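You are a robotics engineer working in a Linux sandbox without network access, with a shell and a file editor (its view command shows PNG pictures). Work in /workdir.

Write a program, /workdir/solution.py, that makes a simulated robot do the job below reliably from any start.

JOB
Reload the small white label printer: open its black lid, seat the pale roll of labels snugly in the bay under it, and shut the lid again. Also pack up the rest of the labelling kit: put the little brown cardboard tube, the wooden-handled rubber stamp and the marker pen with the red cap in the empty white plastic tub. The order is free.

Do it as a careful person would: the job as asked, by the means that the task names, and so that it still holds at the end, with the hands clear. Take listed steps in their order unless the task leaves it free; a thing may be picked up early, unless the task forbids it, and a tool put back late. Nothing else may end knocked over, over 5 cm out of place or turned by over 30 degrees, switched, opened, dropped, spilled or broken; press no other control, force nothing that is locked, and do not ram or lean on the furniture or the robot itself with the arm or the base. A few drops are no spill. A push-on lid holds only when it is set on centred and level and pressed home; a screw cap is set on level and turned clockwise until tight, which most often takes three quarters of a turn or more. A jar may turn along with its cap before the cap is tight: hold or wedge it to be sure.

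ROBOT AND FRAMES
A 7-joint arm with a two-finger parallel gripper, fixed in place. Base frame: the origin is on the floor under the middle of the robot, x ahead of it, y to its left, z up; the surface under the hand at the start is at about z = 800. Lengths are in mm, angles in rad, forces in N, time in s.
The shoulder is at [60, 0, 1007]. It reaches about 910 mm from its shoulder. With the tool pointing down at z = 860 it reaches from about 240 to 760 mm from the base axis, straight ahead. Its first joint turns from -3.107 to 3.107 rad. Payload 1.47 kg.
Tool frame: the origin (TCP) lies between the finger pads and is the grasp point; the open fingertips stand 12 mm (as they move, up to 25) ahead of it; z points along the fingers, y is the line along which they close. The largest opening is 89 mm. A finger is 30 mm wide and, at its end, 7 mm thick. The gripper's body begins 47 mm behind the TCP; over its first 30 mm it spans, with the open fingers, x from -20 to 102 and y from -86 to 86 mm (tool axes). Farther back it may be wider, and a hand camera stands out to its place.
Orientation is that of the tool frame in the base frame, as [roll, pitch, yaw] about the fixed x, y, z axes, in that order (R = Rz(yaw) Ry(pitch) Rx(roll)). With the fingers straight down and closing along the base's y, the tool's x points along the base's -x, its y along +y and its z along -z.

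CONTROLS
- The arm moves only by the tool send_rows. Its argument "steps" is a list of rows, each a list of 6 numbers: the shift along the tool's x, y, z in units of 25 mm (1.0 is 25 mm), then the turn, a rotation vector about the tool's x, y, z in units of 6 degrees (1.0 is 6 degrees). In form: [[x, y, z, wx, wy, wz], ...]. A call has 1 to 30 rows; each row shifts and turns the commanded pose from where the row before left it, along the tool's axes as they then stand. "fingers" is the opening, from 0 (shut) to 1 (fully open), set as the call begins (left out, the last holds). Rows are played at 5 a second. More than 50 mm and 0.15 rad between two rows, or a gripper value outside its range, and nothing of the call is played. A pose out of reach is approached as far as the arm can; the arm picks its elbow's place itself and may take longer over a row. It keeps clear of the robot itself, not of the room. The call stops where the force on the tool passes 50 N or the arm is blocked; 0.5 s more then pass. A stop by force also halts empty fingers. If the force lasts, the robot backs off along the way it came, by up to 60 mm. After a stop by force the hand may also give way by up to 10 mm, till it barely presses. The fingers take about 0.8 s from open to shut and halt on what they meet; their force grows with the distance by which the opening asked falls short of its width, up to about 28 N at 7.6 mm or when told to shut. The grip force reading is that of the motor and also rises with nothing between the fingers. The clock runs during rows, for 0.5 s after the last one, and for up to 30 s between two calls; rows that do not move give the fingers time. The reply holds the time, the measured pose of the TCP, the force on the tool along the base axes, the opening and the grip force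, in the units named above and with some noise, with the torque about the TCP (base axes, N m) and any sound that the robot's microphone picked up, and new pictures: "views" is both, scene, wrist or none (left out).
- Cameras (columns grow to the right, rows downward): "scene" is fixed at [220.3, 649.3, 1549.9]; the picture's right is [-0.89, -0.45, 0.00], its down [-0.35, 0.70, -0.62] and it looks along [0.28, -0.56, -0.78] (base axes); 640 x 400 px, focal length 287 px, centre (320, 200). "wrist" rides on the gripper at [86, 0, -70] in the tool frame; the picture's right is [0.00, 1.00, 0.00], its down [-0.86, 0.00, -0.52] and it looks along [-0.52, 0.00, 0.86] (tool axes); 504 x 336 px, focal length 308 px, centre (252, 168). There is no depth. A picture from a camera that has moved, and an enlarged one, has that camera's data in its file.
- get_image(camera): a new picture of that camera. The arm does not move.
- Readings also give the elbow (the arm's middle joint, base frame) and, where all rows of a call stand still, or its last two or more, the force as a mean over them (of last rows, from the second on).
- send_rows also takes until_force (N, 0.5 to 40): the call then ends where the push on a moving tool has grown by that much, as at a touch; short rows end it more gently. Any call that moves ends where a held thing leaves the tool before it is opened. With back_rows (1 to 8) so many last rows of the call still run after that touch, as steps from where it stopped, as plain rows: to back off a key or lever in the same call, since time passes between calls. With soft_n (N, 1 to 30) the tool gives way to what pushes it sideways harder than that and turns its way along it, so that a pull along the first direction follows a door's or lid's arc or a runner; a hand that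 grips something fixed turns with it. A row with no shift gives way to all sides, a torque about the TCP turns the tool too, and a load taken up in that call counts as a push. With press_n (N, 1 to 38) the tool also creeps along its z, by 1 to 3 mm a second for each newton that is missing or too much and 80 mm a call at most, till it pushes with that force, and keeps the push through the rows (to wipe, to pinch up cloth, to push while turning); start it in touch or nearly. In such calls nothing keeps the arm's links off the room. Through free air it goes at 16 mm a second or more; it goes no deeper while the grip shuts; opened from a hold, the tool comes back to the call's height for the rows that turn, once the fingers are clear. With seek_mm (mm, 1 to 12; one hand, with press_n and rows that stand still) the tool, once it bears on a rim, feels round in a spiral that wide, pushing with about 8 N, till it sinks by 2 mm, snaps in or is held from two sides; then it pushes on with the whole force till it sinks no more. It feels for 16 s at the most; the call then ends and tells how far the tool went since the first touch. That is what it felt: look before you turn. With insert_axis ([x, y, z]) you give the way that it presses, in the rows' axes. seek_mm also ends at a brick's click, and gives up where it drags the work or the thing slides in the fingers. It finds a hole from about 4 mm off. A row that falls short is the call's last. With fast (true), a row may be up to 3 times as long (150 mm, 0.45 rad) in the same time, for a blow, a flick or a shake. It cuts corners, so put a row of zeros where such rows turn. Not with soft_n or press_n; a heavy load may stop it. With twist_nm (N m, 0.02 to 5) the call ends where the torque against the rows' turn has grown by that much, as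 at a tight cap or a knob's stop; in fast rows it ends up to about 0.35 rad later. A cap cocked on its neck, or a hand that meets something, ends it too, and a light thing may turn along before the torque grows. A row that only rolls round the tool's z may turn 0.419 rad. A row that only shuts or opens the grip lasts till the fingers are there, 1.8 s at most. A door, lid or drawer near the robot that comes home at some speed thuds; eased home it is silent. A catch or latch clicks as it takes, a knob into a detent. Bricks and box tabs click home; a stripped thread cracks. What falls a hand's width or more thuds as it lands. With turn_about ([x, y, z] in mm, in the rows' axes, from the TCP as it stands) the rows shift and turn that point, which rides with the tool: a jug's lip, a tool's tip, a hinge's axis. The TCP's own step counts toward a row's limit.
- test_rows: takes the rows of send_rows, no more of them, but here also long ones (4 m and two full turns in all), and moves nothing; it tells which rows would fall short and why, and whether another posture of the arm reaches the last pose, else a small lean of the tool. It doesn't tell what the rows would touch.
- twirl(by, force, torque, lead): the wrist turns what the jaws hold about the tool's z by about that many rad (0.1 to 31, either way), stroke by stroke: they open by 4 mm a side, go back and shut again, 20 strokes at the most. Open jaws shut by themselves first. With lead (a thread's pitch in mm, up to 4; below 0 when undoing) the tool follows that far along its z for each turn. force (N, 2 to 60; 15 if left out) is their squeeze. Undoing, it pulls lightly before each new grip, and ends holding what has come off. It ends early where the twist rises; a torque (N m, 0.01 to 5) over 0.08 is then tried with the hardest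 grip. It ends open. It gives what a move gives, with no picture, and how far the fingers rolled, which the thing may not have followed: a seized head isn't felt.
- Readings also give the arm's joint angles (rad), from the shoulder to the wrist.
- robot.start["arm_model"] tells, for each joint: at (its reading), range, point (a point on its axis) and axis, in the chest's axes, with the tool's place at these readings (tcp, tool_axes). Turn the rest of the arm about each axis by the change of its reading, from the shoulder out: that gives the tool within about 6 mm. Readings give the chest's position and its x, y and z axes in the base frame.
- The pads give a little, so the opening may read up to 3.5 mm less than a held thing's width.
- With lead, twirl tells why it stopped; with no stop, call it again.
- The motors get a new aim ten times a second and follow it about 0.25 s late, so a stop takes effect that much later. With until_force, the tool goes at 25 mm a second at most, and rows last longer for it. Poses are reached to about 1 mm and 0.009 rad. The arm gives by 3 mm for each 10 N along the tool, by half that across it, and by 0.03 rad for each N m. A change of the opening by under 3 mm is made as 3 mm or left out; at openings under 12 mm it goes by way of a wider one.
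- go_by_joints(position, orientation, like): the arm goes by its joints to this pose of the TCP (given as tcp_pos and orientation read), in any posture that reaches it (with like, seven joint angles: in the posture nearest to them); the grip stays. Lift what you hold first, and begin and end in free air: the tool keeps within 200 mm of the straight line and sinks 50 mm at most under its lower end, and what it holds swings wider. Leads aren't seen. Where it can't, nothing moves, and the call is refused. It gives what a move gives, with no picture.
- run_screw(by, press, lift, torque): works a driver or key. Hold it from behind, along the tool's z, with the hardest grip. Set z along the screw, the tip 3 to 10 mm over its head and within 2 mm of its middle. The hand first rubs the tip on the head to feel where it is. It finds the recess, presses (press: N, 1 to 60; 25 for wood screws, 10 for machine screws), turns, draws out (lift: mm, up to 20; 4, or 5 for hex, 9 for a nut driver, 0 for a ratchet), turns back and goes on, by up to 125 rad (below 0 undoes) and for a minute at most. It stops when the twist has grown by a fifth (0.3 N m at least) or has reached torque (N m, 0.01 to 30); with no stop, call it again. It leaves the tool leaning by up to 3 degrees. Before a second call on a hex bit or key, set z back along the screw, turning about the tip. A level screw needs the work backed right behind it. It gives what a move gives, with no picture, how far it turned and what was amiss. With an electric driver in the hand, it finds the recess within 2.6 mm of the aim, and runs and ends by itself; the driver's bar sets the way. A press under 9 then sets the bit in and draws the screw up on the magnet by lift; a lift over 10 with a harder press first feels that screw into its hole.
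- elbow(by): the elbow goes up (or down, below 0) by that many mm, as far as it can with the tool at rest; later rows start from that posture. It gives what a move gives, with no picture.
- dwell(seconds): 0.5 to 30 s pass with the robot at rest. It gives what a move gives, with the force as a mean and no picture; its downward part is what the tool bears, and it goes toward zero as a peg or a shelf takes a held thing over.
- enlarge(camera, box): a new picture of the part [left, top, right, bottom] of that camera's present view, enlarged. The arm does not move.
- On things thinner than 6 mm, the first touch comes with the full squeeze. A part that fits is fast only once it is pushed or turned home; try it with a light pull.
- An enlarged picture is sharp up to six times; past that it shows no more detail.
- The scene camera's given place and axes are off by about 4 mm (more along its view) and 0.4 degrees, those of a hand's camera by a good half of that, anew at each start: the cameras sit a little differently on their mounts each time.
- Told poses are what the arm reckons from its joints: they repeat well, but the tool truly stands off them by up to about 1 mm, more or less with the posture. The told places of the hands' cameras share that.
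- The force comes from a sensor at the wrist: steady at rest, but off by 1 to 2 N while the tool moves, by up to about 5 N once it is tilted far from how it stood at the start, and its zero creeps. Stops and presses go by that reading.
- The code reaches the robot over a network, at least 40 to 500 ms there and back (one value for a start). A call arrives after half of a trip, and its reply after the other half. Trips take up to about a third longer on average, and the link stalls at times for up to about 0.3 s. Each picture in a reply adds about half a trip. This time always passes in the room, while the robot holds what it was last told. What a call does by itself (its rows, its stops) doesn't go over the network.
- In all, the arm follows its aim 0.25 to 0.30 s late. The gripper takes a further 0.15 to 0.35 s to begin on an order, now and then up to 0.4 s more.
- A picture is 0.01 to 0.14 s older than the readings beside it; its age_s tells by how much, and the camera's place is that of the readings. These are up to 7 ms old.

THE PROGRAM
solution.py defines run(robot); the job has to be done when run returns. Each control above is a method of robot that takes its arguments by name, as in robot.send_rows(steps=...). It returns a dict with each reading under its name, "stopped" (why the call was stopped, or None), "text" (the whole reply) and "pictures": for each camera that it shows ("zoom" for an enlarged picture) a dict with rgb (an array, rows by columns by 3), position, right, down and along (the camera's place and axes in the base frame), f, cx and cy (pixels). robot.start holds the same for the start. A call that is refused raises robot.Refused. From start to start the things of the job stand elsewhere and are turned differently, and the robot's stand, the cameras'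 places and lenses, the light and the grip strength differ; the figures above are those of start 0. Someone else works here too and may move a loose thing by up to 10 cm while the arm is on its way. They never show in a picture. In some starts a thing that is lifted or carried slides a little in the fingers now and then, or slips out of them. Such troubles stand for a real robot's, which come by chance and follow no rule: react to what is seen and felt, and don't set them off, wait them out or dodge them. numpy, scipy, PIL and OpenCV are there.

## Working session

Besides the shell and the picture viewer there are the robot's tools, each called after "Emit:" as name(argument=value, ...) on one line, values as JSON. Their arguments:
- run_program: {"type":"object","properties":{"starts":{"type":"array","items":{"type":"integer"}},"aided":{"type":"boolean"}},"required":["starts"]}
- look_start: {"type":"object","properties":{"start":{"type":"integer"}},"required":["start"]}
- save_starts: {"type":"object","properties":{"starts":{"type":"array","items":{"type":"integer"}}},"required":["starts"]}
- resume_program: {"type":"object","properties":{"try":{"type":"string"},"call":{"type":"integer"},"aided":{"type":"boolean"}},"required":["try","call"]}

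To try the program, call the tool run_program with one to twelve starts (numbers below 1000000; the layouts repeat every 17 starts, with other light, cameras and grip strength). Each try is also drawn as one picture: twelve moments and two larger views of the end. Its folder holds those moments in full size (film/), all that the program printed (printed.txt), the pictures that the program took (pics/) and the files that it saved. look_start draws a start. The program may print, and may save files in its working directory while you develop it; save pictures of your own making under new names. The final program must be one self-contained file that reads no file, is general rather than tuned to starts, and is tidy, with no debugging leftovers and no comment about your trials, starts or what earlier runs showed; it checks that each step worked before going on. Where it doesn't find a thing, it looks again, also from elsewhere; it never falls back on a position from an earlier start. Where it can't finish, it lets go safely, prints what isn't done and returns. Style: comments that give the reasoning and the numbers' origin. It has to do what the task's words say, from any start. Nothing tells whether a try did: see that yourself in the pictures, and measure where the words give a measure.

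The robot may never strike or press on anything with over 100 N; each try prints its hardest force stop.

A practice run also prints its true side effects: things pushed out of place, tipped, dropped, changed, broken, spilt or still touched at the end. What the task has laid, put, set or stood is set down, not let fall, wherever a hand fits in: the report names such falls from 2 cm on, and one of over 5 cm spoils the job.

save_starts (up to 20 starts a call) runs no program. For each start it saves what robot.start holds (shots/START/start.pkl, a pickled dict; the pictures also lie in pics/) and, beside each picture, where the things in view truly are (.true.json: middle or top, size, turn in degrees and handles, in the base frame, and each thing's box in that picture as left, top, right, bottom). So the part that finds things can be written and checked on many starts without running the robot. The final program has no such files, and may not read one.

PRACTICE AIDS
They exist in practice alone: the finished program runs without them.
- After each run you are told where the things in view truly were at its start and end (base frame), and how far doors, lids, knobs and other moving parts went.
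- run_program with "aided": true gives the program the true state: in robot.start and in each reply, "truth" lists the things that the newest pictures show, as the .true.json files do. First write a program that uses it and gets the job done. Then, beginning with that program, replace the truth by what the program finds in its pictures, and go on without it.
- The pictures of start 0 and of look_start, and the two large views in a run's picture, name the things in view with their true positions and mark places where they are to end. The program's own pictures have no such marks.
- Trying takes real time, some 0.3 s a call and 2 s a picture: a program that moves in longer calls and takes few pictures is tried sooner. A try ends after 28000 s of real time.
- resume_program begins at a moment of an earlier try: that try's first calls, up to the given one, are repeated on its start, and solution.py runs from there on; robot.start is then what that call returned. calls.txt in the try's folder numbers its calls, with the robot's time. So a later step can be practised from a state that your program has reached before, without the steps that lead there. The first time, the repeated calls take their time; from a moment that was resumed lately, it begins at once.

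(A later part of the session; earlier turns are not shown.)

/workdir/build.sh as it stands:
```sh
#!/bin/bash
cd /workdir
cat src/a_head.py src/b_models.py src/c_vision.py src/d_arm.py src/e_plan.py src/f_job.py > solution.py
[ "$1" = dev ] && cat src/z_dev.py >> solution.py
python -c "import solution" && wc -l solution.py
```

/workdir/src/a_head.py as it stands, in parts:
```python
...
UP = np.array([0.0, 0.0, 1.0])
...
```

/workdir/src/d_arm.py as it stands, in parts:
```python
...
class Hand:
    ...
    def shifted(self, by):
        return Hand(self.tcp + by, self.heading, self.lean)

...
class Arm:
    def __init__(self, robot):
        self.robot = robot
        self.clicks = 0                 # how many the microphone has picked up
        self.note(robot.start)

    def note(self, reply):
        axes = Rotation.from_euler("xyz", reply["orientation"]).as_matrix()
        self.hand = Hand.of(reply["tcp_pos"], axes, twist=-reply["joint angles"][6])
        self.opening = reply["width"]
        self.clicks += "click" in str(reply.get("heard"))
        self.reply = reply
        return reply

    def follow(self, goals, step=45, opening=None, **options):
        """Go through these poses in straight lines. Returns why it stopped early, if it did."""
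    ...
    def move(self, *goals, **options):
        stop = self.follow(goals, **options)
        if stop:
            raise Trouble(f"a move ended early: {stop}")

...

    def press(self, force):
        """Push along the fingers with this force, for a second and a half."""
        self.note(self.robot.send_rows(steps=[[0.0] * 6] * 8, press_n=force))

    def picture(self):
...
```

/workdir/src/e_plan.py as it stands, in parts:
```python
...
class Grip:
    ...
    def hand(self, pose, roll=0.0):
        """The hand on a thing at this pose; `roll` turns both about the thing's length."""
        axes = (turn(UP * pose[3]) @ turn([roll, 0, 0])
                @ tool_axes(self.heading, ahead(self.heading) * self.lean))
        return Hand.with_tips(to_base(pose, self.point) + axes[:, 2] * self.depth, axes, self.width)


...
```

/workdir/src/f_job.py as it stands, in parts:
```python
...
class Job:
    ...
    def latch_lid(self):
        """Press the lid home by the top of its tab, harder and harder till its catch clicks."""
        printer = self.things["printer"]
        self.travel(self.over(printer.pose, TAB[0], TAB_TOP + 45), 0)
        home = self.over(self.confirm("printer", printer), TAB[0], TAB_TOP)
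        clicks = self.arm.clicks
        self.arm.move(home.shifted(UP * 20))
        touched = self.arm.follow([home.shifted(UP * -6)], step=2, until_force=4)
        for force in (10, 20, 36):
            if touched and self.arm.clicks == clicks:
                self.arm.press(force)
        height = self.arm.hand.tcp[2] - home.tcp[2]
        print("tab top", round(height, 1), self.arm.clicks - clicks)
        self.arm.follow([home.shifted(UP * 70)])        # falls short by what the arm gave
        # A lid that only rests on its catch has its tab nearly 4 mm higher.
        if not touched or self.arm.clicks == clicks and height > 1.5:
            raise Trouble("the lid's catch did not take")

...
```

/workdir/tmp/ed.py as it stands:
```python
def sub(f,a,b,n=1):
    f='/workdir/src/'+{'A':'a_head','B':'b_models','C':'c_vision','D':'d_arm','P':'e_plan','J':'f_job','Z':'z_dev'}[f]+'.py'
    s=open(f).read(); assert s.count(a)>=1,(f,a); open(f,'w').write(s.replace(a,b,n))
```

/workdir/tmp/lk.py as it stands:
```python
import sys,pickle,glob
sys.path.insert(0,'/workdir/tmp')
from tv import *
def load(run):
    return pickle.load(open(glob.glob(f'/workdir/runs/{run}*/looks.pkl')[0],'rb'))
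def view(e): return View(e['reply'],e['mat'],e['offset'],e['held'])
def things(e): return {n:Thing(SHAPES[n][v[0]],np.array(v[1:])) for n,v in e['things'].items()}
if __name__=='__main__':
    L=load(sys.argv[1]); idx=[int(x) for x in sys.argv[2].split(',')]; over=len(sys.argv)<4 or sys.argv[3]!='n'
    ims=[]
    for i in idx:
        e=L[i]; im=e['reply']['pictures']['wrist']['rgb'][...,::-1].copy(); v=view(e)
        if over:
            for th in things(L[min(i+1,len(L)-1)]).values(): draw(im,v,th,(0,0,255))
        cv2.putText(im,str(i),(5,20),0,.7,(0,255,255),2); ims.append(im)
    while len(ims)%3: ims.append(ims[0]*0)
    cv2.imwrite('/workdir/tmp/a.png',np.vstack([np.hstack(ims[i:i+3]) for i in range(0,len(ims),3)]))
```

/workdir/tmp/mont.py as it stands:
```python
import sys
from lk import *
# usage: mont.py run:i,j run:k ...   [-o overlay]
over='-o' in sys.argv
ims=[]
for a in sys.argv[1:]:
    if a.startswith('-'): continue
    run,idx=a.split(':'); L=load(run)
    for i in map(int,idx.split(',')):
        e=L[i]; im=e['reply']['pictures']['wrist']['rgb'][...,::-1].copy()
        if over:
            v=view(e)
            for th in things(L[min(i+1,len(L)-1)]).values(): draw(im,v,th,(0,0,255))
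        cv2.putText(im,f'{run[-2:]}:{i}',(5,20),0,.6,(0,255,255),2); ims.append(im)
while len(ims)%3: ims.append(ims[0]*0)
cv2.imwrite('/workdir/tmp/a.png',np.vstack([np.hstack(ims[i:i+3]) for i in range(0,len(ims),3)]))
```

Emit:
run_program(starts=[40,36,34,44], aided=true)

```text
start 40: the program ran to its end; ended at 346 s after 172 calls; force stops 0; side effects: none; picture: runs/022_start40/film.png
truly, at the start (base frame, mm): label roll lid middle [458.0, 125.0, 876.0], turned to -0.0 degrees (shut 0.0, open 105.0); label roll middle [330.0, 291.0, 824.0], turned -62.0 degrees; spent roll core middle [519.0, 289.0, 806.0], turned -108.0 degrees; empty white tub middle [727.0, 78.0, 830.0], turned 97.0 degrees; rubber stamp middle [271.0, 420.0, 839.0], turned 163.0 degrees; marker pen middle [488.0, 364.0, 809.0], turned 16.0 degrees; lettuce middle [462.0, -251.0, 920.0], turned 97.0 degrees; avocado middle [598.0, -140.0, 953.0], turned 129.0 degrees; avocado middle [624.0, -88.0, 942.0], turned -131.0 degrees; avocado middle [665.0, -83.0, 977.0], turned 87.0 degrees; avocado middle [660.0, -147.0, 955.0], turned 108.0 degrees; avocado middle [627.0, -141.0, 905.0], turned -71.0 degrees; avocado middle [704.0, -89.0, 958.0], turned 88.0 degrees; avocado middle [672.0, -61.0, 921.0], turned 119.0 degrees; avocado middle [699.0, -196.0, 951.0], turned 116.0 degrees; avocado middle [707.0, -38.0, 955.0], turned 98.0 degrees
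truly, at the end (base frame, mm): label roll lid middle [459.0, 124.0, 876.0], turned to -0.0 degrees (shut 0.0, open 105.0); spent roll core middle [717.0, 24.0, 810.0], turned 158.0 degrees; empty white tub middle [727.0, 79.0, 830.0], turned 97.0 degrees; rubber stamp middle [731.0, 118.0, 843.0], turned -53.0 degrees; marker pen middle [729.0, 74.0, 813.0], turned -53.0 degrees; label printer middle [410.0, 118.0, 836.0], turned -84.0 degrees; avocado middle [665.0, -83.0, 977.0], turned 87.0 degrees; avocado middle [672.0, -61.0, 921.0], turned 119.0 degrees; avocado middle [707.0, -38.0, 955.0], turned 98.0 degrees; lime middle [665.0, 323.0, 829.0], turned 180.0 degrees; avocado middle [704.0, -89.0, 958.0], turned 88.0 degrees; lime middle [692.0, 355.0, 856.0], turned -162.0 degrees; lime middle [646.0, 379.0, 828.0], turned -135.0 degrees; deep enamel bowl middle [683.0, -127.0, 898.0], turned 97.0 degrees; lime middle [679.0, 403.0, 853.0], turned -43.0 degrees; lime tub middle [679.0, 383.0, 835.0], turned 100.0 degrees
truly, parts that move: label roll lid turns from 0 (shut) to 105 (open) degrees: -0 at the start, -0 to 101.5 on the way, -0 at the end
pen touch -0.0
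tube touch -1.8
stamp touch -0.3
rim 0.0 middle 0.18
rim 0.99 middle 0.18
roll touch -0.8
rim 0.99 middle 0.97
roll top True 0.8
rim 0.99 middle 0.97
rim 0.0 middle 0.18
tab top -0.5 1
rim 0.0 middle 0.17
rim 0.0 middle 0.17
Done.

start 36: the program ran to its end; ended at 327 s after 171 calls; force stops 0; side effects: none; picture: runs/022_start36/film.png
truly, at the start (base frame, mm): label roll lid middle [475.0, -25.0, 876.0], turned to -0.0 degrees (shut 0.0, open 105.0); label roll middle [591.0, 136.0, 824.0], turned -57.0 degrees; spent roll core middle [768.0, 27.0, 806.0], turned 24.0 degrees; empty white tub middle [725.0, -133.0, 830.0], turned 83.0 degrees; rubber stamp middle [496.0, 180.0, 839.0], turned -5.0 degrees; marker pen middle [519.0, 249.0, 809.0], turned -1.0 degrees; lettuce middle [391.0, -392.0, 920.0], turned 83.0 degrees; avocado middle [549.0, -315.0, 953.0], turned 115.0 degrees; avocado middle [587.0, -271.0, 942.0], turned -144.0 degrees; avocado middle [627.0, -275.0, 977.0], turned 74.0 degrees; avocado middle [607.0, -336.0, 955.0], turned 95.0 degrees; avocado middle [577.0, -323.0, 905.0], turned -85.0 degrees; avocado middle [664.0, -290.0, 958.0], turned 75.0 degrees; avocado middle [640.0, -255.0, 921.0], turned 106.0 degrees; avocado middle [634.0, -393.0, 951.0], turned 103.0 degrees; avocado middle [678.0, -241.0, 955.0], turned 84.0 degrees
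truly, at the end (base frame, mm): label roll lid middle [475.0, -23.0, 876.0], turned to -0.0 degrees (shut 0.0, open 105.0); spent roll core middle [694.0, -177.0, 810.0], turned -52.0 degrees; empty white tub middle [725.0, -132.0, 830.0], turned 84.0 degrees; rubber stamp middle [692.0, -120.0, 843.0], turned -86.0 degrees; marker pen middle [744.0, -124.0, 812.0], turned 105.0 degrees; label printer middle [426.0, -18.0, 836.0], turned -95.0 degrees; avocado middle [587.0, -271.0, 942.0], turned -144.0 degrees; avocado middle [627.0, -275.0, 977.0], turned 74.0 degrees; avocado middle [549.0, -315.0, 953.0], turned 115.0 degrees; avocado middle [640.0, -255.0, 921.0], turned 106.0 degrees; avocado middle [678.0, -241.0, 955.0], turned 84.0 degrees; avocado middle [664.0, -290.0, 958.0], turned 75.0 degrees; avocado middle [577.0, -323.0, 905.0], turned -85.0 degrees; avocado middle [607.0, -336.0, 955.0], turned 95.0 degrees; deep enamel bowl middle [635.0, -322.0, 898.0], turned 83.0 degrees; lettuce middle [391.0, -392.0, 920.0], turned 83.0 degrees
truly, parts that move: label roll lid turns from 0 (shut) to 105 (open) degrees: -0 at the start, -0 to 103.1 on the way, -0 at the end; water mister trigger turns from 0 (shut) to 20 (open) degrees: -0 at the start, -0 to -0 on the way, -0 at the end
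pen touch 0.1
tube touch -2.2
stamp touch 17.2
rim 0.0 middle 0.22
rim 0.99 middle 0.0
roll touch -0.5
rim 0.99 middle 0.99
roll top True 0.8
rim 0.98 middle 0.99
rim 0.0 middle 0.15
tab top 0.0 1
rim 0.0 middle 0.16
rim 0.0 middle 0.23
Done.

start 34: the program ran to its end; ended at 423 s after 188 calls; force stops 0; side effects: none; picture: runs/022_start34/film.png
truly, at the start (base frame, mm): label roll lid middle [436.0, -33.0, 876.0], turned to -0.0 degrees (shut 0.0, open 105.0); label roll middle [321.0, 138.0, 824.0], turned -111.0 degrees; spent roll core middle [541.0, -11.0, 806.0], turned 85.0 degrees; empty white tub middle [691.0, -128.0, 830.0], turned 86.0 degrees; rubber stamp middle [528.0, 367.0, 839.0], turned 121.0 degrees; marker pen middle [422.0, 123.0, 809.0], turned 88.0 degrees; avocado middle [559.0, -272.0, 942.0], turned -142.0 degrees; avocado middle [524.0, -319.0, 953.0], turned 118.0 degrees; label printer middle [386.0, -29.0, 836.0], turned -94.0 degrees; avocado middle [600.0, -275.0, 977.0], turned 76.0 degrees; avocado middle [611.0, -255.0, 921.0], turned 109.0 degrees; avocado middle [649.0, -239.0, 955.0], turned 87.0 degrees; avocado middle [583.0, -337.0, 955.0], turned 97.0 degrees; avocado middle [638.0, -288.0, 958.0], turned 78.0 degrees; lettuce middle [369.0, -403.0, 920.0], turned 86.0 degrees; avocado middle [552.0, -326.0, 905.0], turned -82.0 degrees
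truly, at the end (base frame, mm): label roll lid middle [436.0, -31.0, 876.0], turned to -0.0 degrees (shut 0.0, open 105.0); spent roll core middle [670.0, -167.0, 810.0], turned 131.0 degrees; empty white tub middle [691.0, -128.0, 830.0], turned 86.0 degrees; rubber stamp middle [702.0, -90.0, 843.0], turned 115.0 degrees; marker pen middle [690.0, -128.0, 813.0], turned -65.0 degrees; label printer middle [387.0, -28.0, 836.0], turned -94.0 degrees; avocado middle [559.0, -272.0, 942.0], turned -142.0 degrees; avocado middle [611.0, -255.0, 921.0], turned 109.0 degrees; lime middle [675.0, 124.0, 829.0], turned 169.0 degrees; avocado middle [524.0, -319.0, 953.0], turned 118.0 degrees; lime middle [708.0, 151.0, 856.0], turned -173.0 degrees; lime middle [667.0, 182.0, 828.0], turned -146.0 degrees; lime middle [704.0, 200.0, 853.0], turned -53.0 degrees; lime tub middle [700.0, 180.0, 835.0], turned 89.0 degrees; lime middle [675.0, 234.0, 831.0], turned 97.0 degrees; dark cucumber middle [786.0, -86.0, 885.0], turned 146.0 degrees
truly, parts that move: label roll lid turns from 0 (shut) to 105 (open) degrees: -0 at the start, -0 to 104 on the way, -0 at the end; water mister trigger turns from 0 (shut) to 20 (open) degrees: -0 at the start, -0 to -0 on the way, -0 at the end
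pen touch 1.1
tube touch -2.3
stamp touch -0.2
rim 0.0 middle 0.22
rim 0.99 middle 0.27
roll touch -0.5
rim 0.99 middle 0.99
roll top True 1.4
rim 0.99 middle 0.99
rim 0.0 middle 0.18
tab top -0.2 1
rim 0.0 middle 0.19
rim 0.0 middle 0.22
Done.

start 44: the program ran to its end; ended at 448 s after 185 calls; force stops 1, the hardest at 50 N; side effects: none; picture: runs/022_start44/film.png
truly, at the start (base frame, mm): label roll lid middle [501.0, 76.0, 876.0], turned to -0.0 degrees (shut 0.0, open 105.0); label roll middle [359.0, 310.0, 824.0], turned 25.0 degrees; spent roll core middle [522.0, -10.0, 806.0], turned -18.0 degrees; empty white tub middle [762.0, -2.0, 830.0], turned 90.0 degrees; rubber stamp middle [541.0, 244.0, 839.0], turned -137.0 degrees; marker pen middle [498.0, 413.0, 809.0], turned 55.0 degrees; label printer middle [452.0, 76.0, 836.0], turned -90.0 degrees; avocado middle [610.0, -204.0, 953.0], turned 122.0 degrees; avocado middle [641.0, -155.0, 942.0], turned -138.0 degrees; avocado middle [682.0, -155.0, 977.0], turned 80.0 degrees; lettuce middle [461.0, -298.0, 920.0], turned 90.0 degrees; avocado middle [692.0, -134.0, 921.0], turned 113.0 degrees; avocado middle [670.0, -218.0, 955.0], turned 101.0 degrees; avocado middle [729.0, -115.0, 955.0], turned 91.0 degrees; avocado middle [721.0, -165.0, 958.0], turned 81.0 degrees; avocado middle [701.0, -198.0, 906.0], turned -121.0 degrees
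truly, at the end (base frame, mm): label roll lid middle [504.0, 73.0, 876.0], turned to -0.0 degrees (shut 0.0, open 105.0); spent roll core middle [781.0, 56.0, 810.0], turned 151.0 degrees; empty white tub middle [762.0, -2.0, 830.0], turned 90.0 degrees; marker pen middle [762.0, -4.0, 813.0], turned -60.0 degrees; label printer middle [455.0, 74.0, 836.0], turned -91.0 degrees; lime middle [730.0, 248.0, 829.0], turned 173.0 degrees; lime middle [760.0, 277.0, 856.0], turned -169.0 degrees; lime middle [718.0, 306.0, 828.0], turned -142.0 degrees; lime middle [754.0, 326.0, 853.0], turned -50.0 degrees; lime tub middle [751.0, 306.0, 835.0], turned 93.0 degrees; dark cucumber middle [854.0, 47.0, 885.0], turned 149.0 degrees; lettuce middle [461.0, -298.0, 920.0], turned 90.0 degrees; lime middle [722.0, 359.0, 831.0], turned 101.0 degrees; dark cucumber middle [864.0, -11.0, 892.0], turned -161.0 degrees; dark cucumber middle [876.0, 59.0, 856.0], turned 69.0 degrees; dark cucumber middle [861.0, -24.0, 843.0], turned 92.0 degrees
truly, parts that move: label roll lid turns from 0 (shut) to 105 (open) degrees: -0 at the start, -0 to 100.9 on the way, -0 at the end; water mister trigger turns from 0 (shut) to 20 (open) degrees: -0 at the start, -0 to -0 on the way, -0 at the end
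pen touch 0.6
193 s: the tube slipped out
tube touch -3.2
stamp touch 0.8
rim 0.0 middle 0.17
rim 0.99 middle 0.34
roll touch 0.5
rim 0.99 middle 0.99
roll top True 1.7
rim 0.96 middle 0.99
rim 0.0 middle 0.17
tab top 1.0 1
rim 0.0 middle 0.17
rim 0.0 middle 0.18
Done.
```

```bash
cd /workdir/runs && grep -n -i -B6 -A6 "force" 022_start44/log.txt | cut -c1-220 | head -80; grep -n "stamp" 022_start44/log.txt | tail -8 | cut -c1-200
```

```text
100-   FIT tub [0] 0.73 seen 0.74 [762.9  -1.9 800.    1.6] err 0.9 0.1 0.2
101-t134.2 tcp[758.5   5.8 901.2] h-61 l[ 12. -21.] F[-0.5, 0.3, -0.7] w16.8 g21.3 q[ 0.2  0.7 -0.1  1.2 -0.4  1.   1.4] 
102-t136.2 tcp[758.5   6.3 900.1] h-61 l[ 12. -21.] F[-0.2, 0.0, -0.2] w16.8 g21.6 q[ 0.2  0.7 -0.1  1.2 -0.4  1.   1.4] 
103-LOOK 27 mat [ 4.7  -0.07 -0.16] in hand [ 1.3  1.1 24.7]
104-   FIT tub [0] 0.45 seen 0.63 [761.   -1.2 800.    1.6] err -1.0 0.8 2.2
105-t139.7 tcp[758.    6.4 846.4] h-61 l[ 12. -21.] F[-0.2, -0.1, -0.4] w16.8 g21.8 q[ 0.2  0.8 -0.1  1.3 -0.4  0.9  1.4] 
106:t142.3 tcp[758.3   6.2 835.5] h-61 l[ 12. -21.] F[-0.2, 0.1, 0.4] w16.8 g21.8 q[ 0.2  0.8 -0.1  1.3 -0.4  0.9  1.4] stopped in row 9: the force on the tool changed by as much a stopped in row 9=the force on the tool 
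107-t143.5 tcp[758.1   6.3 836.1] h-61 l[ 12. -21.] F[0.0, 0.3, -0.7] w16.8 g21.8 q[ 0.2  0.8 -0.1  1.3 -0.4  0.9  1.4] 
108-t145.8 tcp[758.2   6.3 836.3] h-61 l[ 12. -21.] F[0.1, 0.3, -0.4] w26.9 g0.0 q[ 0.2  0.8 -0.1  1.3 -0.4  0.9  1.4] 
109-t148.1 tcp[758.    5.7 944.6] h-61 l[ 12. -21.] F[0.1, 0.2, -0.3] w26.9 g0.1 q[ 0.2  0.7 -0.1  1.2 -0.4  1.1  1.3] 
110-t153.0 tcp[ 725.6   -0.6 1047.4] h-0 l[31. -0.] F[0.0, 0.9, 0.0] w88.8 g0.1 q[-0.2  0.3  0.2  1.7 -0.1  0.6  0.1] 
111-t154.2 tcp[ 725.6   -0.7 1047.4] h-0 l[31. -0.] F[-0.1, 1.1, -0.1] w88.8 g0.0 q[-0.2  0.3  0.2  1.7 -0.1  0.6  0.1] 
112-LOOK 28 mat [ 4.56 -0.06 -0.15] 
--
161-   FIT tub [0] 0.84 seen 0.44 [763.9  -4.6 800.    1.6] err 0.9 -2.6 0.5
162-t237.0 tcp[769.8  39.7 903.2] h147 l[22. 14.] F[0.1, 0.9, 0.0] w12.0 g20.6 q[-0.7  0.9  0.9  1.5 -0.6  0.7 -2.3] 
163-t238.1 tcp[769.8  39.8 903.1] h147 l[22. 14.] F[-0.2, 0.7, -0.3] w12.0 g20.5 q[-0.7  0.9  0.9  1.5 -0.6  0.7 -2.3] 
164-LOOK 38 mat [ 4.49 -0.06 -0.16] in hand [ 1.8 -0.2 23.1]
165-   FIT tub [0] 0.76 seen 0.29 [763.7  -4.7 800.    1.6] err 0.7 -2.7 0.4
166-t241.7 tcp[769.   41.6 849.2] h148 l[23. 14.] F[-0.3, 0.6, 0.0] w12.0 g20.0 q[-0.6  0.9  0.9  1.5 -0.7  0.6 -2.2] 
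167:t244.6 tcp[770.   41.  834.3] h147 l[23. 14.] F[0.2, 1.1, 0.8] w12.0 g20.3 q[-0.6  1.   0.9  1.5 -0.7  0.6 -2.2] stopped in row 10: the force on the tool changed by as much  stopped in row 10=the force on the tool ch
168-t246.5 tcp[769.8  42.6 836.2] h147 l[23. 14.] F[0.5, 1.0, 0.2] w12.0 g20.0 q[-0.6  1.   0.9  1.5 -0.7  0.6 -2.2] 
169-t248.9 tcp[769.8  42.5 836.5] h147 l[23. 14.] F[0.5, 0.9, 0.6] w22.1 g0.0 q[-0.6  1.   0.9  1.5 -0.7  0.6 -2.2] 
170-t250.4 tcp[769.8  42.  946. ] h147 l[23. 14.] F[-0.2, 0.6, 0.0] w22.3 g0.1 q[-0.7  0.8  1.   1.4 -0.6  0.8 -2.3] 
171-t252.3 tcp[770.2  42.  946.8] h147 l[23. 14.] F[0.0, 1.0, -0.2] w22.3 g0.0 q[-0.3  0.6  0.4  1.4  0.1  0.7 -2.6]  out of reach, approached as far as the arm can=row 1
172-t257.6 tcp[ 725.2   -2.8 1045.6] h-0 l[31. -0.] F[0.1, 0.9, -0.1] w88.3 g0.1 q[ 0.2  0.3 -0.2  1.7  0.1  0.6 -0.1] 
173-t258.7 tcp[ 725.1   -3.  1045.6] h-0 l[31. -0.] F[0.1, 1.0, 0.0] w88.3 g0.1 q[ 0.2  0.3 -0.2  1.7  0.1  0.6 -0.1] 
--
197-   FIT tub [0] 0.72 seen 0.36 [762.4  -6.  800.    1.6] err 0.4 -4.0 0.4
198-t285.6 tcp[736.2 -29.  941.3] h136 l[ 17. -17.] F[0.2, 0.5, -0.5] w31.2 g16.3 q[-0.1  0.5  0.1  1.5 -0.5  0.9 -2.1] 
199-t286.7 tcp[736.3 -28.9 941.2] h136 l[ 17. -17.] F[-0.1, 0.3, -0.8] w31.2 g16.3 q[-0.1  0.5  0.1  1.5 -0.5  0.9 -2.1] 
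200-LOOK 44 mat [ 4.66 -0.07 -0.17] in hand [11.2  0.3 30.2]
201-   FIT tub [0] 0.81 seen 0.40 [762.9  -6.  800.    1.6] err 0.9 -4.0 -0.1
202-t290.0 tcp[736.  -30.6 887.1] h136 l[ 17. -16.] F[-0.2, 0.1, -0.4] w31.2 g16.3 q[-0.1  0.6  0.1  1.6 -0.5  0.8 -2. ] 
203:t292.6 tcp[736.9 -30.6 876.4] h136 l[ 17. -16.] F[-0.2, 0.2, 0.0] w31.2 g16.3 q[-0.1  0.6  0.1  1.6 -0.5  0.7 -2. ] stopped in row 9: the force on the tool changed by as much a stopped in row 9=the force on the tool 
204-t293.8 tcp[736.8 -30.6 877. ] h136 l[ 17. -16.] F[-0.3, 0.7, -0.7] w31.2 g16.4 q[-0.1  0.6  0.1  1.6 -0.5  0.7 -2. ] 
205-t296.1 tcp[736.8 -30.5 877.1] h136 l[ 18. -17.] F[-0.3, 0.6, -0.2] w40.8 g0.1 q[-0.   0.6  0.1  1.6 -0.5  0.7 -2. ] 
206-t297.6 tcp[737.7 -30.3 986.9] h136 l[ 17. -17.] F[0.2, 0.4, -1.0] w40.8 g0.0 q[-0.1  0.5  0.1  1.4 -0.4  1.  -2.1] 
207-t303.4 tcp[ 725.2   -1.9 1046.3] h-0 l[31. -0.] F[0.3, 0.5, 0.1] w88.8 g0.1 q[ 0.1  0.3 -0.1  1.7  0.   0.6 -0. ] 
208-t304.5 tcp[ 725.3   -1.9 1045.8] h-0 l[31. -0.] F[0.1, 0.8, 0.2] w88.8 g0.1 q[ 0.1  0.3 -0.1  1.7  0.   0.6 -0. ] 
209-LOOK 45 mat [ 4.63 -0.06 -0.16] 
--
255-t367.9 tcp[505.8 172.  947.1] h-1 l[0. 0.] F[0.0, 0.2, -1.3] w57.1 g27.4 q[ 0.8  0.  -0.4  2.   0.   1.   0.4] 
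256-t369.1 tcp[505.7 172.1 947.2] h-1 l[0. 0.] F[-0.1, 0.1, -1.2] w57.1 g27.2 q[ 0.8  0.  -0.4  2.   0.   1.   0.4] 
257-LOOK 53 mat [ 4.61 -0.05 -0.15] in hand [ 0.2  0.3 34.2]
258-   FIT printer [2] 0.68 seen 0.69 [453.9  71.8 800.   -0. ] err -1.1 -2.2 0.9
259-t371.2 tcp[504.4  71.5 948.4] h-1 l[-0.  0.] F[-0.3, 0.1, -1.0] w57.1 g27.1 q[ 0.6 -0.  -0.5  2.1 -0.   1.   0.2] 
260-t373.9 tcp[505.   72.9 905.3] h-1 l[-0. -0.] F[-0.3, 0.2, -1.0] w57.1 g27.3 q[ 0.6  0.  -0.5  2.2  0.   0.9  0.2] 
261:t376.4 tcp[505.5  72.5 893.9] h-1 l[-0. -0.] F[-0.1, -0.3, -0.5] w57.1 g27.1 q[ 0.6  0.  -0.5  2.2  0.   0.9  0.2] stopped in row 8: the force on the tool changed by as much a stopped in row 8=the force on the tool c
262-t377.6 tcp[505.5  72.9 895. ] h-0 l[-0. -0.] F[0.3, 0.0, -0.9] w57.1 g27.8 q[ 0.6  0.  -0.5  2.2  0.   0.9  0.2] 
263-t379.9 tcp[505.4  72.8 895.2] h-0 l[-0. -0.] F[0.1, -0.1, -0.4] w67.2 g0.2 q[ 0.6  0.  -0.5  2.2  0.   0.9  0.2] 
264-t381.4 tcp[ 504.1   72.5 1005.1] h-0 l[-0. -0.] F[-0.1, 0.3, -0.6] w67.2 g0.0 q[ 0.6 -0.1 -0.4  2.  -0.   1.2  0.2] 
265-t385.0 tcp[ 482.1   98.7 1045.7] h-45 l[ 22. -22.] F[-0.1, 0.2, -0.4] w88.8 g0.0 q[ 0.6 -0.3 -0.1  2.2 -0.6  1.1  1.5] 
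266-t386.1 tcp[ 482.2   98.7 1045.6] h-45 l[ 22. -22.] F[-0.1, 0.4, -0.6] w88.8 g0.1 q[ 0.6 -0.3 -0.1  2.2 -0.6  1.1  1.5] 
267-LOOK 54 mat [ 4.61 -0.06 -0.16] 
268-   FIT printer [2] 0.92 seen 0.89 [454.8  73.4 800.   -0. ] err -0.2 -0.6 0.2
269-t390.3 tcp[503.   72.7 945.7] h-1 l[12. -0.] F[0.1, 0.3, 0.2] w0.0 g23.0 q[ 0.6 -0.2 -0.5  2.4 -0.2  0.8  0.3] 
270-t391.4 tcp[502.3  73.  915.6] h-1 l[12. -0.] F[-0.1, 0.4, -0.1] w0.0 g22.5 q[ 0.6 -0.1 -0.5  2.4 -0.2  0.7  0.3] 
271:t394.9 tcp[502.9  73.5 887.4] h-1 l[12. -0.] F[0.3, 0.4, -0.2] w0.0 g22.8 q[ 0.6 -0.1 -0.5  2.4 -0.1  0.6  0.3] stopped in row 13: the force on the tool changed by as much  stopped in row 13=the force on the tool cha
272-t396.4 tcp[502.6  73.3 997.3] h-1 l[12. -0.] F[0.5, 0.6, -0.3] w0.0 g22.6 q[ 0.6 -0.3 -0.4  2.3 -0.2  0.9  0.3] 
273-t400.2 tcp[ 480.9   99.2 1045.7] h-45 l[ 22. -22.] F[-0.1, 0.4, -0.2] w88.3 g0.2 q[ 0.5 -0.3 -0.   2.2 -0.6  1.1  1.5] 
274-t401.3 tcp[ 480.9   99.2 1045.7] h-45 l[ 22. -22.] F[-0.2, 0.3, 0.1] w88.3 g0.1 q[ 0.5 -0.3 -0.   2.2 -0.6  1.1  1.5] 
275-LOOK 55 mat [ 4.66 -0.06 -0.16] 
276-   FIT printer [2] 0.91 seen 0.90 [455.   73.9 800.   -0. ] err 0.0 -0.1 -0.2
277-t404.9 tcp[ 592.8   71.1 1007.2] h-1 l[0. 0.] F[0.0, -0.1, 0.2] w46.1 g0.0 q[ 0.4  0.2 -0.3  1.7  0.1  1.3  0.1] 
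--
287-   FIT printer [0] 0.85 seen 0.92 [455.   74.1 800.   -0. ] err -0.0 0.1 -0.1
288-t424.1 tcp[476.2  73.4 963.4] h-1 l[-0. -0.] F[0.1, -0.3, -0.3] w0.0 g19.9 q[ 0.5 -0.2 -0.3  2.2 -0.1  1.1  0.2] 
289-t425.2 tcp[476.1  73.5 963.5] h-1 l[-0. -0.] F[0.2, 0.1, 0.1] w0.0 g19.9 q[ 0.5 -0.2 -0.3  2.2 -0.1  1.1  0.2] 
290-LOOK 58 mat [ 4.66 -0.06 -0.15] 
291-   FIT printer [0] 0.76 seen 0.86 [453.9  74.5 800.   -0. ] err -1.1 0.5 -0.0
292-t426.6 tcp[475.7  74.3 937.8] h-1 l[-0.  0.] F[-0.2, 0.2, -0.5] w0.0 g20.1 q[ 0.5 -0.1 -0.3  2.3 -0.   1.   0.2] 
293:t429.5 tcp[476.5  74.  923.3] h-1 l[-0.  0.] F[-0.2, 0.2, 1.0] w0.0 g21.9 q[ 0.5 -0.1 -0.3  2.3 -0.   1.   0.2] stopped in row 10: the force on the tool changed by as much  stopped in row 10=the force on the tool cha
294-t432.0 tcp[476.3  74.3 921.9] h-1 l[-0.  0.] F[-4.4, -0.9, 10.2] w0.0 g22.7 q[ 0.5 -0.1 -0.3  2.3 -0.   1.   0.2] 
295:t433.3 tcp[475.8  74.1 919.3] h-1 l[-0.  0.] F[0.1, 0.1, -0.6] w0.0 g20.1 q[ 0.5 -0.1 -0.3  2.3 -0.   1.   0.2] stopped in row 3: the force on the tool passed its limit at  heard=click stops so far=1, the hardest at 
296-t434.8 tcp[476.6  73.9 989.2] h-1 l[-0.  0.] F[0.1, 0.3, -0.4] w0.0 g20.4 q[ 0.5 -0.2 -0.3  2.2 -0.1  1.2  0.2]  stops so far=1, the hardest at 50 N
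297-t438.5 tcp[ 480.1  100.6 1044.3] h-45 l[ 22. -22.] F[-0.2, 0.8, -0.3] w88.3 g0.1 q[ 0.4 -0.3  0.1  2.3 -0.6  1.1  1.5]  stops so far=1, the hardest at 50 N
298-t439.6 tcp[ 480.6  100.7 1044.7] h-45 l[ 22. -22.] F[-0.4, 0.6, -0.3] w88.3 g0.1 q[ 0.4 -0.3  0.1  2.2 -0.6  1.1  1.5]  stops so far=1, the hardest at 50 N
299-LOOK 59 mat [ 4.63 -0.06 -0.15] 
300-   FIT printer [0] 0.83 seen 0.84 [454.5  74.1 800.   -0. ] err -0.5 0.1 -0.5
67:   FIT stamp [0] 0.94 seen 1.00 [541.5 247.2 800.    0.7] err 0.5 3.2 -0.1
85:   FIT stamp [0] 0.92 seen 1.00 [543.  241.9 800.    0.8] err 2.0 -2.1 1.7
181:   FIT stamp [0] 0.94 seen 1.00 [542.1 243.3 800.    0.7] err 1.1 -0.7 -0.2
185:   FIT stamp [0] 0.94 seen 0.71 [541.  243.1 800.    0.7] err -0.0 -0.9 -0.2
190:   FIT stamp [0] 0.94 seen 0.89 [541.1 242.3 800.    0.7] err 0.1 -1.7 -0.5
213:   FIT stamp [0] 0.94 seen 1.00 [738.6 -32.  804.    1.9] err 1.6 0.0 0.4
307:   FIT stamp [0] 0.93 seen 1.00 [738.4 -31.8 804.    1.9] err 1.4 0.2 0.4
```

View /workdir/runs/022_start44/film.png

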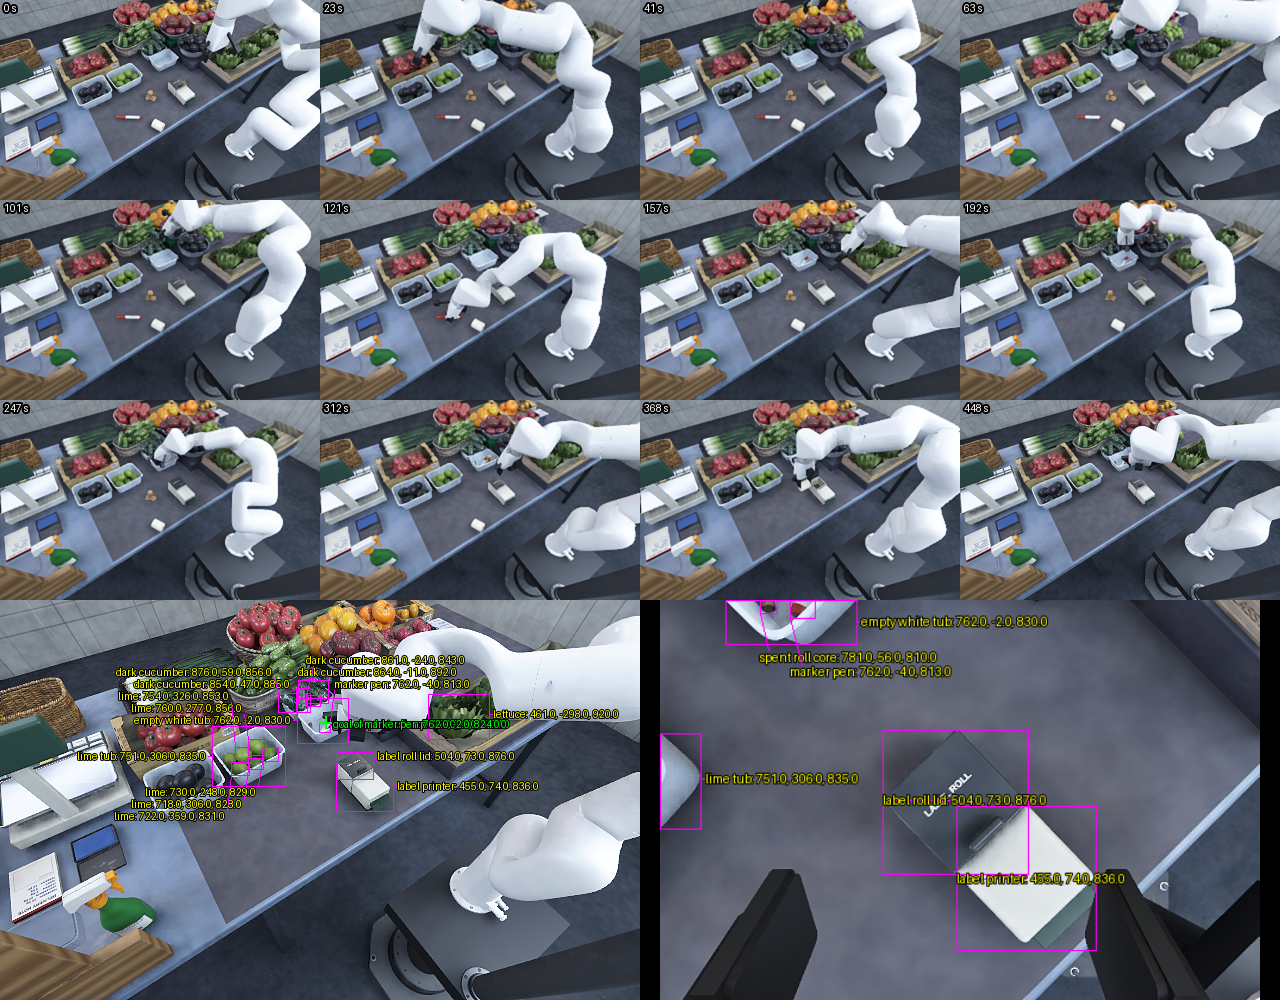

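```bash
cd /workdir/runs && grep -n "LOOK\|FIT stamp\|FIT pen\|FIT tube" 022_start36/log.txt | sed -n 38,80p | cut -c1-140
```

```text
110:LOOK 27 mat [ 4.76  0.   -0.13] in hand [-0.4 -1.3 23.5]
119:LOOK 28 mat [ 4.61  0.02 -0.12] 
121:   FIT pen [0] 0.87 seen 1.00 [ 724.1 -134.7  804.     2. ] err -0.9 -2.7 -0.1
122:   FIT tube [0] 0.95 seen 1.00 [767.2  26.3 800.    0.4] err -0.8 -0.7 -0.2
125:LOOK 29 mat [ 4.68  0.02 -0.12] 
126:   FIT tube [0] 0.96 seen 1.00 [766.7  26.2 800.    0.4] err -1.3 -0.8 -0.2
128:   FIT pen [0] 0.90 seen 0.83 [ 722.9 -134.2  804.     1.9] err -2.1 -2.2 -0.6
131:LOOK 30 mat [ 4.61  0.01 -0.12] 
132:   FIT tube [0] 0.96 seen 1.00 [767.4  25.6 800.    0.4] err -0.6 -1.4 0.1
133:   FIT pen [0] 0.88 seen 0.70 [ 724.7 -135.6  804.     1.9] err -0.3 -3.6 -0.5
136:LOOK 31 mat [ 4.61  0.01 -0.13] 
137:   FIT tube [0] 0.97 seen 1.00 [767.6  25.6 800.    0.4] err -0.4 -1.4 0.1
143:LOOK 32 mat [ 4.69  0.   -0.13] in hand [ 1.3 -0.5 27.1]
147:LOOK 33 mat [ 4.72  0.   -0.13] in hand [ 1.2 -0.1 27.1]
156:LOOK 34 mat [ 4.61  0.02 -0.12] 
158:   FIT pen [0] 0.87 seen 1.00 [ 724.6 -135.1  804.     2. ] err -1.4 -3.1 0.1
159:   FIT tube [0] 0.93 seen 1.00 [ 696.6 -175.   804.     5.4] err -1.4 0.0 -0.2
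162:LOOK 35 mat [ 4.64  0.02 -0.11] 
163:   FIT stamp [0] 0.93 seen 1.00 [494.7 179.6 800.    3.1] err -1.3 -0.4 -0.1
167:LOOK 36 mat [ 4.69  0.02 -0.11] 
168:   FIT stamp [0] 0.94 seen 1.00 [495.6 178.7 800.    3. ] err -0.4 -1.3 -0.6
172:LOOK 37 mat [ 4.7   0.02 -0.11] 
173:   FIT stamp [0] 0.94 seen 1.00 [496.1 178.9 800.    3.1] err 0.1 -1.1 0.4
180:LOOK 38 mat [ 4.62  0.   -0.13] in hand [-4.1 -0.5 33.2]
184:LOOK 39 mat [ 4.69  0.   -0.13] in hand [-5.1 -0.2 32.6]
192:LOOK 40 mat [ 4.61  0.01 -0.12] 
194:   FIT pen [0] 0.20 seen 0.64 [ 719.5 -148.   804.     1.9] err -24.5 -24.0 5.6
195:   FIT pen [0] 0.90 seen 1.00 [ 741.7 -127.1  804.     1.8] err -2.3 -3.1 -0.1
196:   FIT stamp [0] 0.76 seen 0.93 [ 707.5 -119.5  804.     1.6] err 15.5 0.5 0.4
197:   FIT tube [0] 0.92 seen 1.00 [ 692.9 -177.6  804.     5.4] err -1.1 -0.6 -0.2
200:LOOK 41 mat [ 4.68  0.02 -0.11] 
204:LOOK 42 mat [ 4.66  0.01 -0.12] 
208:LOOK 43 mat [ 4.65  0.01 -0.12] 
221:LOOK 44 mat [ 4.64  0.01 -0.12] 
225:LOOK 45 mat [ 4.7   0.02 -0.11] 
230:LOOK 46 mat [ 4.65  0.02 -0.12] 
234:LOOK 47 mat [ 4.71  0.02 -0.11] 
241:LOOK 48 mat [ 4.74  0.02 -0.11] in hand [ 0.3  0.4 34.9]
251:LOOK 49 mat [ 4.73  0.01 -0.12] 
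259:LOOK 50 mat [ 4.61  0.02 -0.12] 
263:LOOK 51 mat [ 4.68  0.01 -0.12] 
270:LOOK 52 mat [ 4.64  0.02 -0.12] 
274:LOOK 53 mat [ 4.79  0.01 -0.12] 
```

```bash
cd /workdir/tmp && python mont.py 022_start36:34,39,40 022_start40:40 022_start34:40 022_start44:45; sed -n 180,192p ../runs/022_start36/log.txt | cut -c1-170
```

```text
LOOK 38 mat [ 4.62  0.   -0.13] in hand [-4.1 -0.5 33.2]
   FIT tub [0] 0.69 seen 0.67 [ 722.4 -131.2  800.     1.5] err -2.6 0.8 1.5
t197.0 tcp[ 697.5 -128.9  940.7] h-37 l[10. -7.] F[0.0, 0.1, -0.8] w31.2 g21.6 q[-0.1  0.5 -0.1  1.5 -0.   1.   0.5] 
t197.8 tcp[ 697.4 -129.   940.9] h-37 l[10. -7.] F[0.0, 0.1, -0.9] w31.2 g20.9 q[-0.1  0.5 -0.1  1.5 -0.   1.   0.5] 
LOOK 39 mat [ 4.69  0.   -0.13] in hand [-5.1 -0.2 32.6]
   FIT tub [0] 0.67 seen 0.62 [ 723.9 -131.1  800.     1.5] err -1.1 0.9 0.4
t201.1 tcp[ 697.7 -129.3  893.5] h-37 l[10. -7.] F[-0.3, -0.1, -0.2] w31.2 g21.8 q[-0.1  0.5 -0.1  1.6 -0.   0.8  0.5] stopped in row 11: the force on the tool changed by
t201.9 tcp[ 696.5 -129.3  894.2] h-37 l[10. -7.] F[0.0, -0.3, -1.0] w31.2 g20.7 q[-0.1  0.5 -0.1  1.6 -0.   0.8  0.5] 
t203.9 tcp[ 696.6 -129.2  894.3] h-37 l[ 9. -7.] F[-0.1, -0.3, -0.6] w40.8 g0.1 q[-0.1  0.5 -0.1  1.6 -0.   0.9  0.5] 
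t205.3 tcp[ 696.9 -129.6 1004.3] h-37 l[ 9. -7.] F[0.3, -0.2, -0.5] w40.8 g0.1 q[-0.1  0.5 -0.1  1.4 -0.   1.1  0.5] 
t208.1 tcp[ 684.6 -133.5 1045.5] h-0 l[31. -0.] F[0.1, -0.2, -1.3] w88.8 g0.0 q[-0.2  0.2  0.   1.8  0.2  0.6 -0.4] 
t208.9 tcp[ 684.8 -133.6 1045.3] h-0 l[31. -0.] F[-0.1, -0.1, -1.3] w88.8 g0.1 q[-0.2  0.2  0.   1.8  0.2  0.6 -0.4] 
LOOK 40 mat [ 4.61  0.01 -0.12] 
```

View /workdir/tmp/a.png

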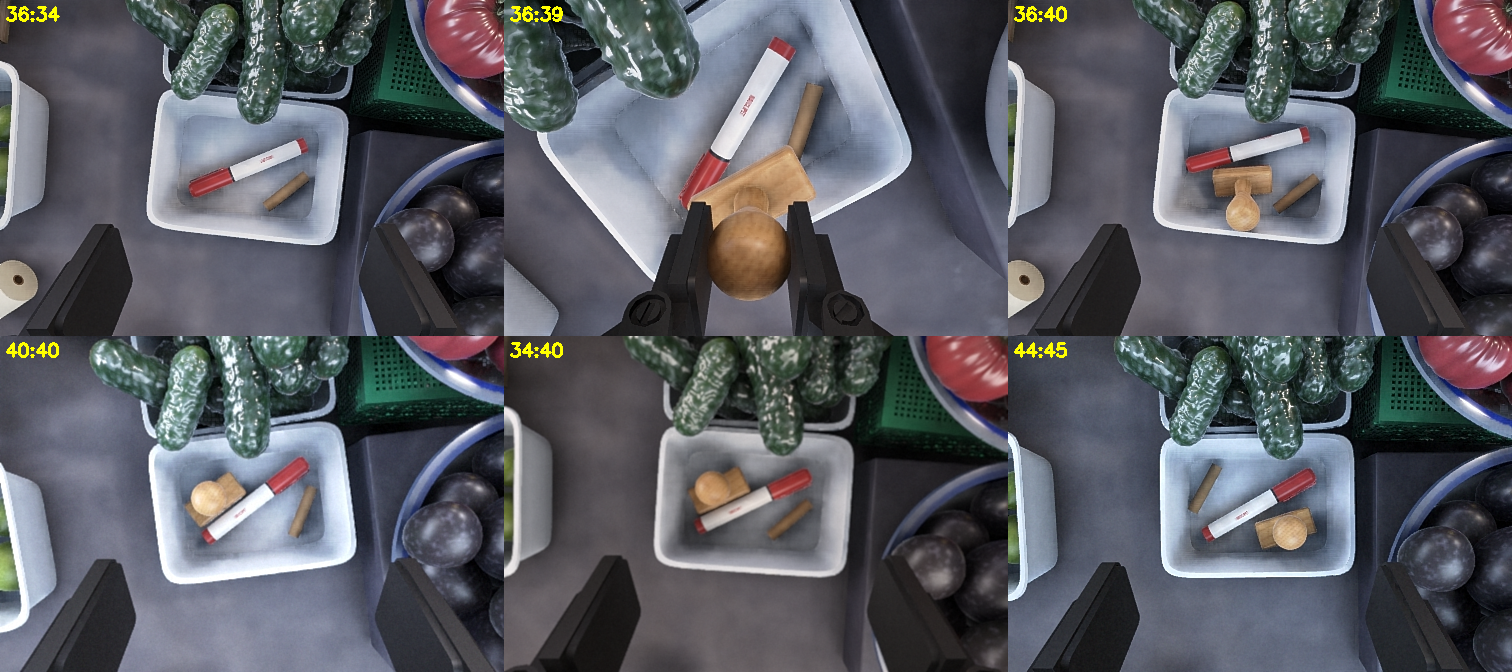

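```bash
cd /workdir/tmp && python - <<'E'
from ed import sub
sub('D','''    def press(self, force):
        """Push along the fingers with this force, for a second and a half."""
        self.note(self.robot.send_rows(steps=[[0.0] * 6] * 8, press_n=force))
''','''    def press(self, limit):
        """Push down, harder and harder, till something clicks or the force reaches the limit."""
        for _ in range(12):             # the arm gives by 3 mm for each 10 N, so 2 mm add 7 N
            reply = self.note(self.robot.send_rows(steps=[[0, 0, 2 / 25, 0, 0, 0], [0.0] * 6]))
            if "click" in str(reply.get("heard")):
                return True
            if reply["stopped"] or reply["contact_force"][2] > limit:
                break
        return False
''')
sub('D','''        self.clicks = 0                 # how many the microphone has picked up
''','')
sub('D','''        self.clicks += "click" in str(reply.get("heard"))
''','')
sub('J','''        clicks = self.arm.clicks
        self.arm.move(home.shifted(UP * 20))
        touched = self.arm.follow([home.shifted(UP * -6)], step=2, until_force=4)
        for force in (10, 20, 36):
            if touched and self.arm.clicks == clicks:
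                self.arm.press(force)
        height = self.arm.hand.tcp[2] - home.tcp[2]
        print("tab top", round(height, 1), self.arm.clicks - clicks)
        self.arm.follow([home.shifted(UP * 70)])        # falls short by what the arm gave
        # A lid that only rests on its catch has its tab nearly 4 mm higher.
        if not touched or self.arm.clicks == clicks and height > 1.5:
''','''        self.arm.move(home.shifted(UP * 20))
        touched = self.arm.follow([home.shifted(UP * -6)], step=2, until_force=4)
        clicked = touched and ("click" in str(self.arm.reply.get("heard")) or self.arm.press(36))
        height = self.arm.hand.tcp[2] - home.tcp[2]
        print("tab top", round(height, 1), clicked, self.arm.reply["contact_force"][2])
        self.arm.follow([home.shifted(UP * 70)])        # falls short by what the arm gave
        # A lid that only rests on its catch has its tab nearly 4 mm higher.
        if not touched or not clicked and height > 1.5:
''')
E
cd .. && ./build.sh dev
```

```text
1533 solution.py
```

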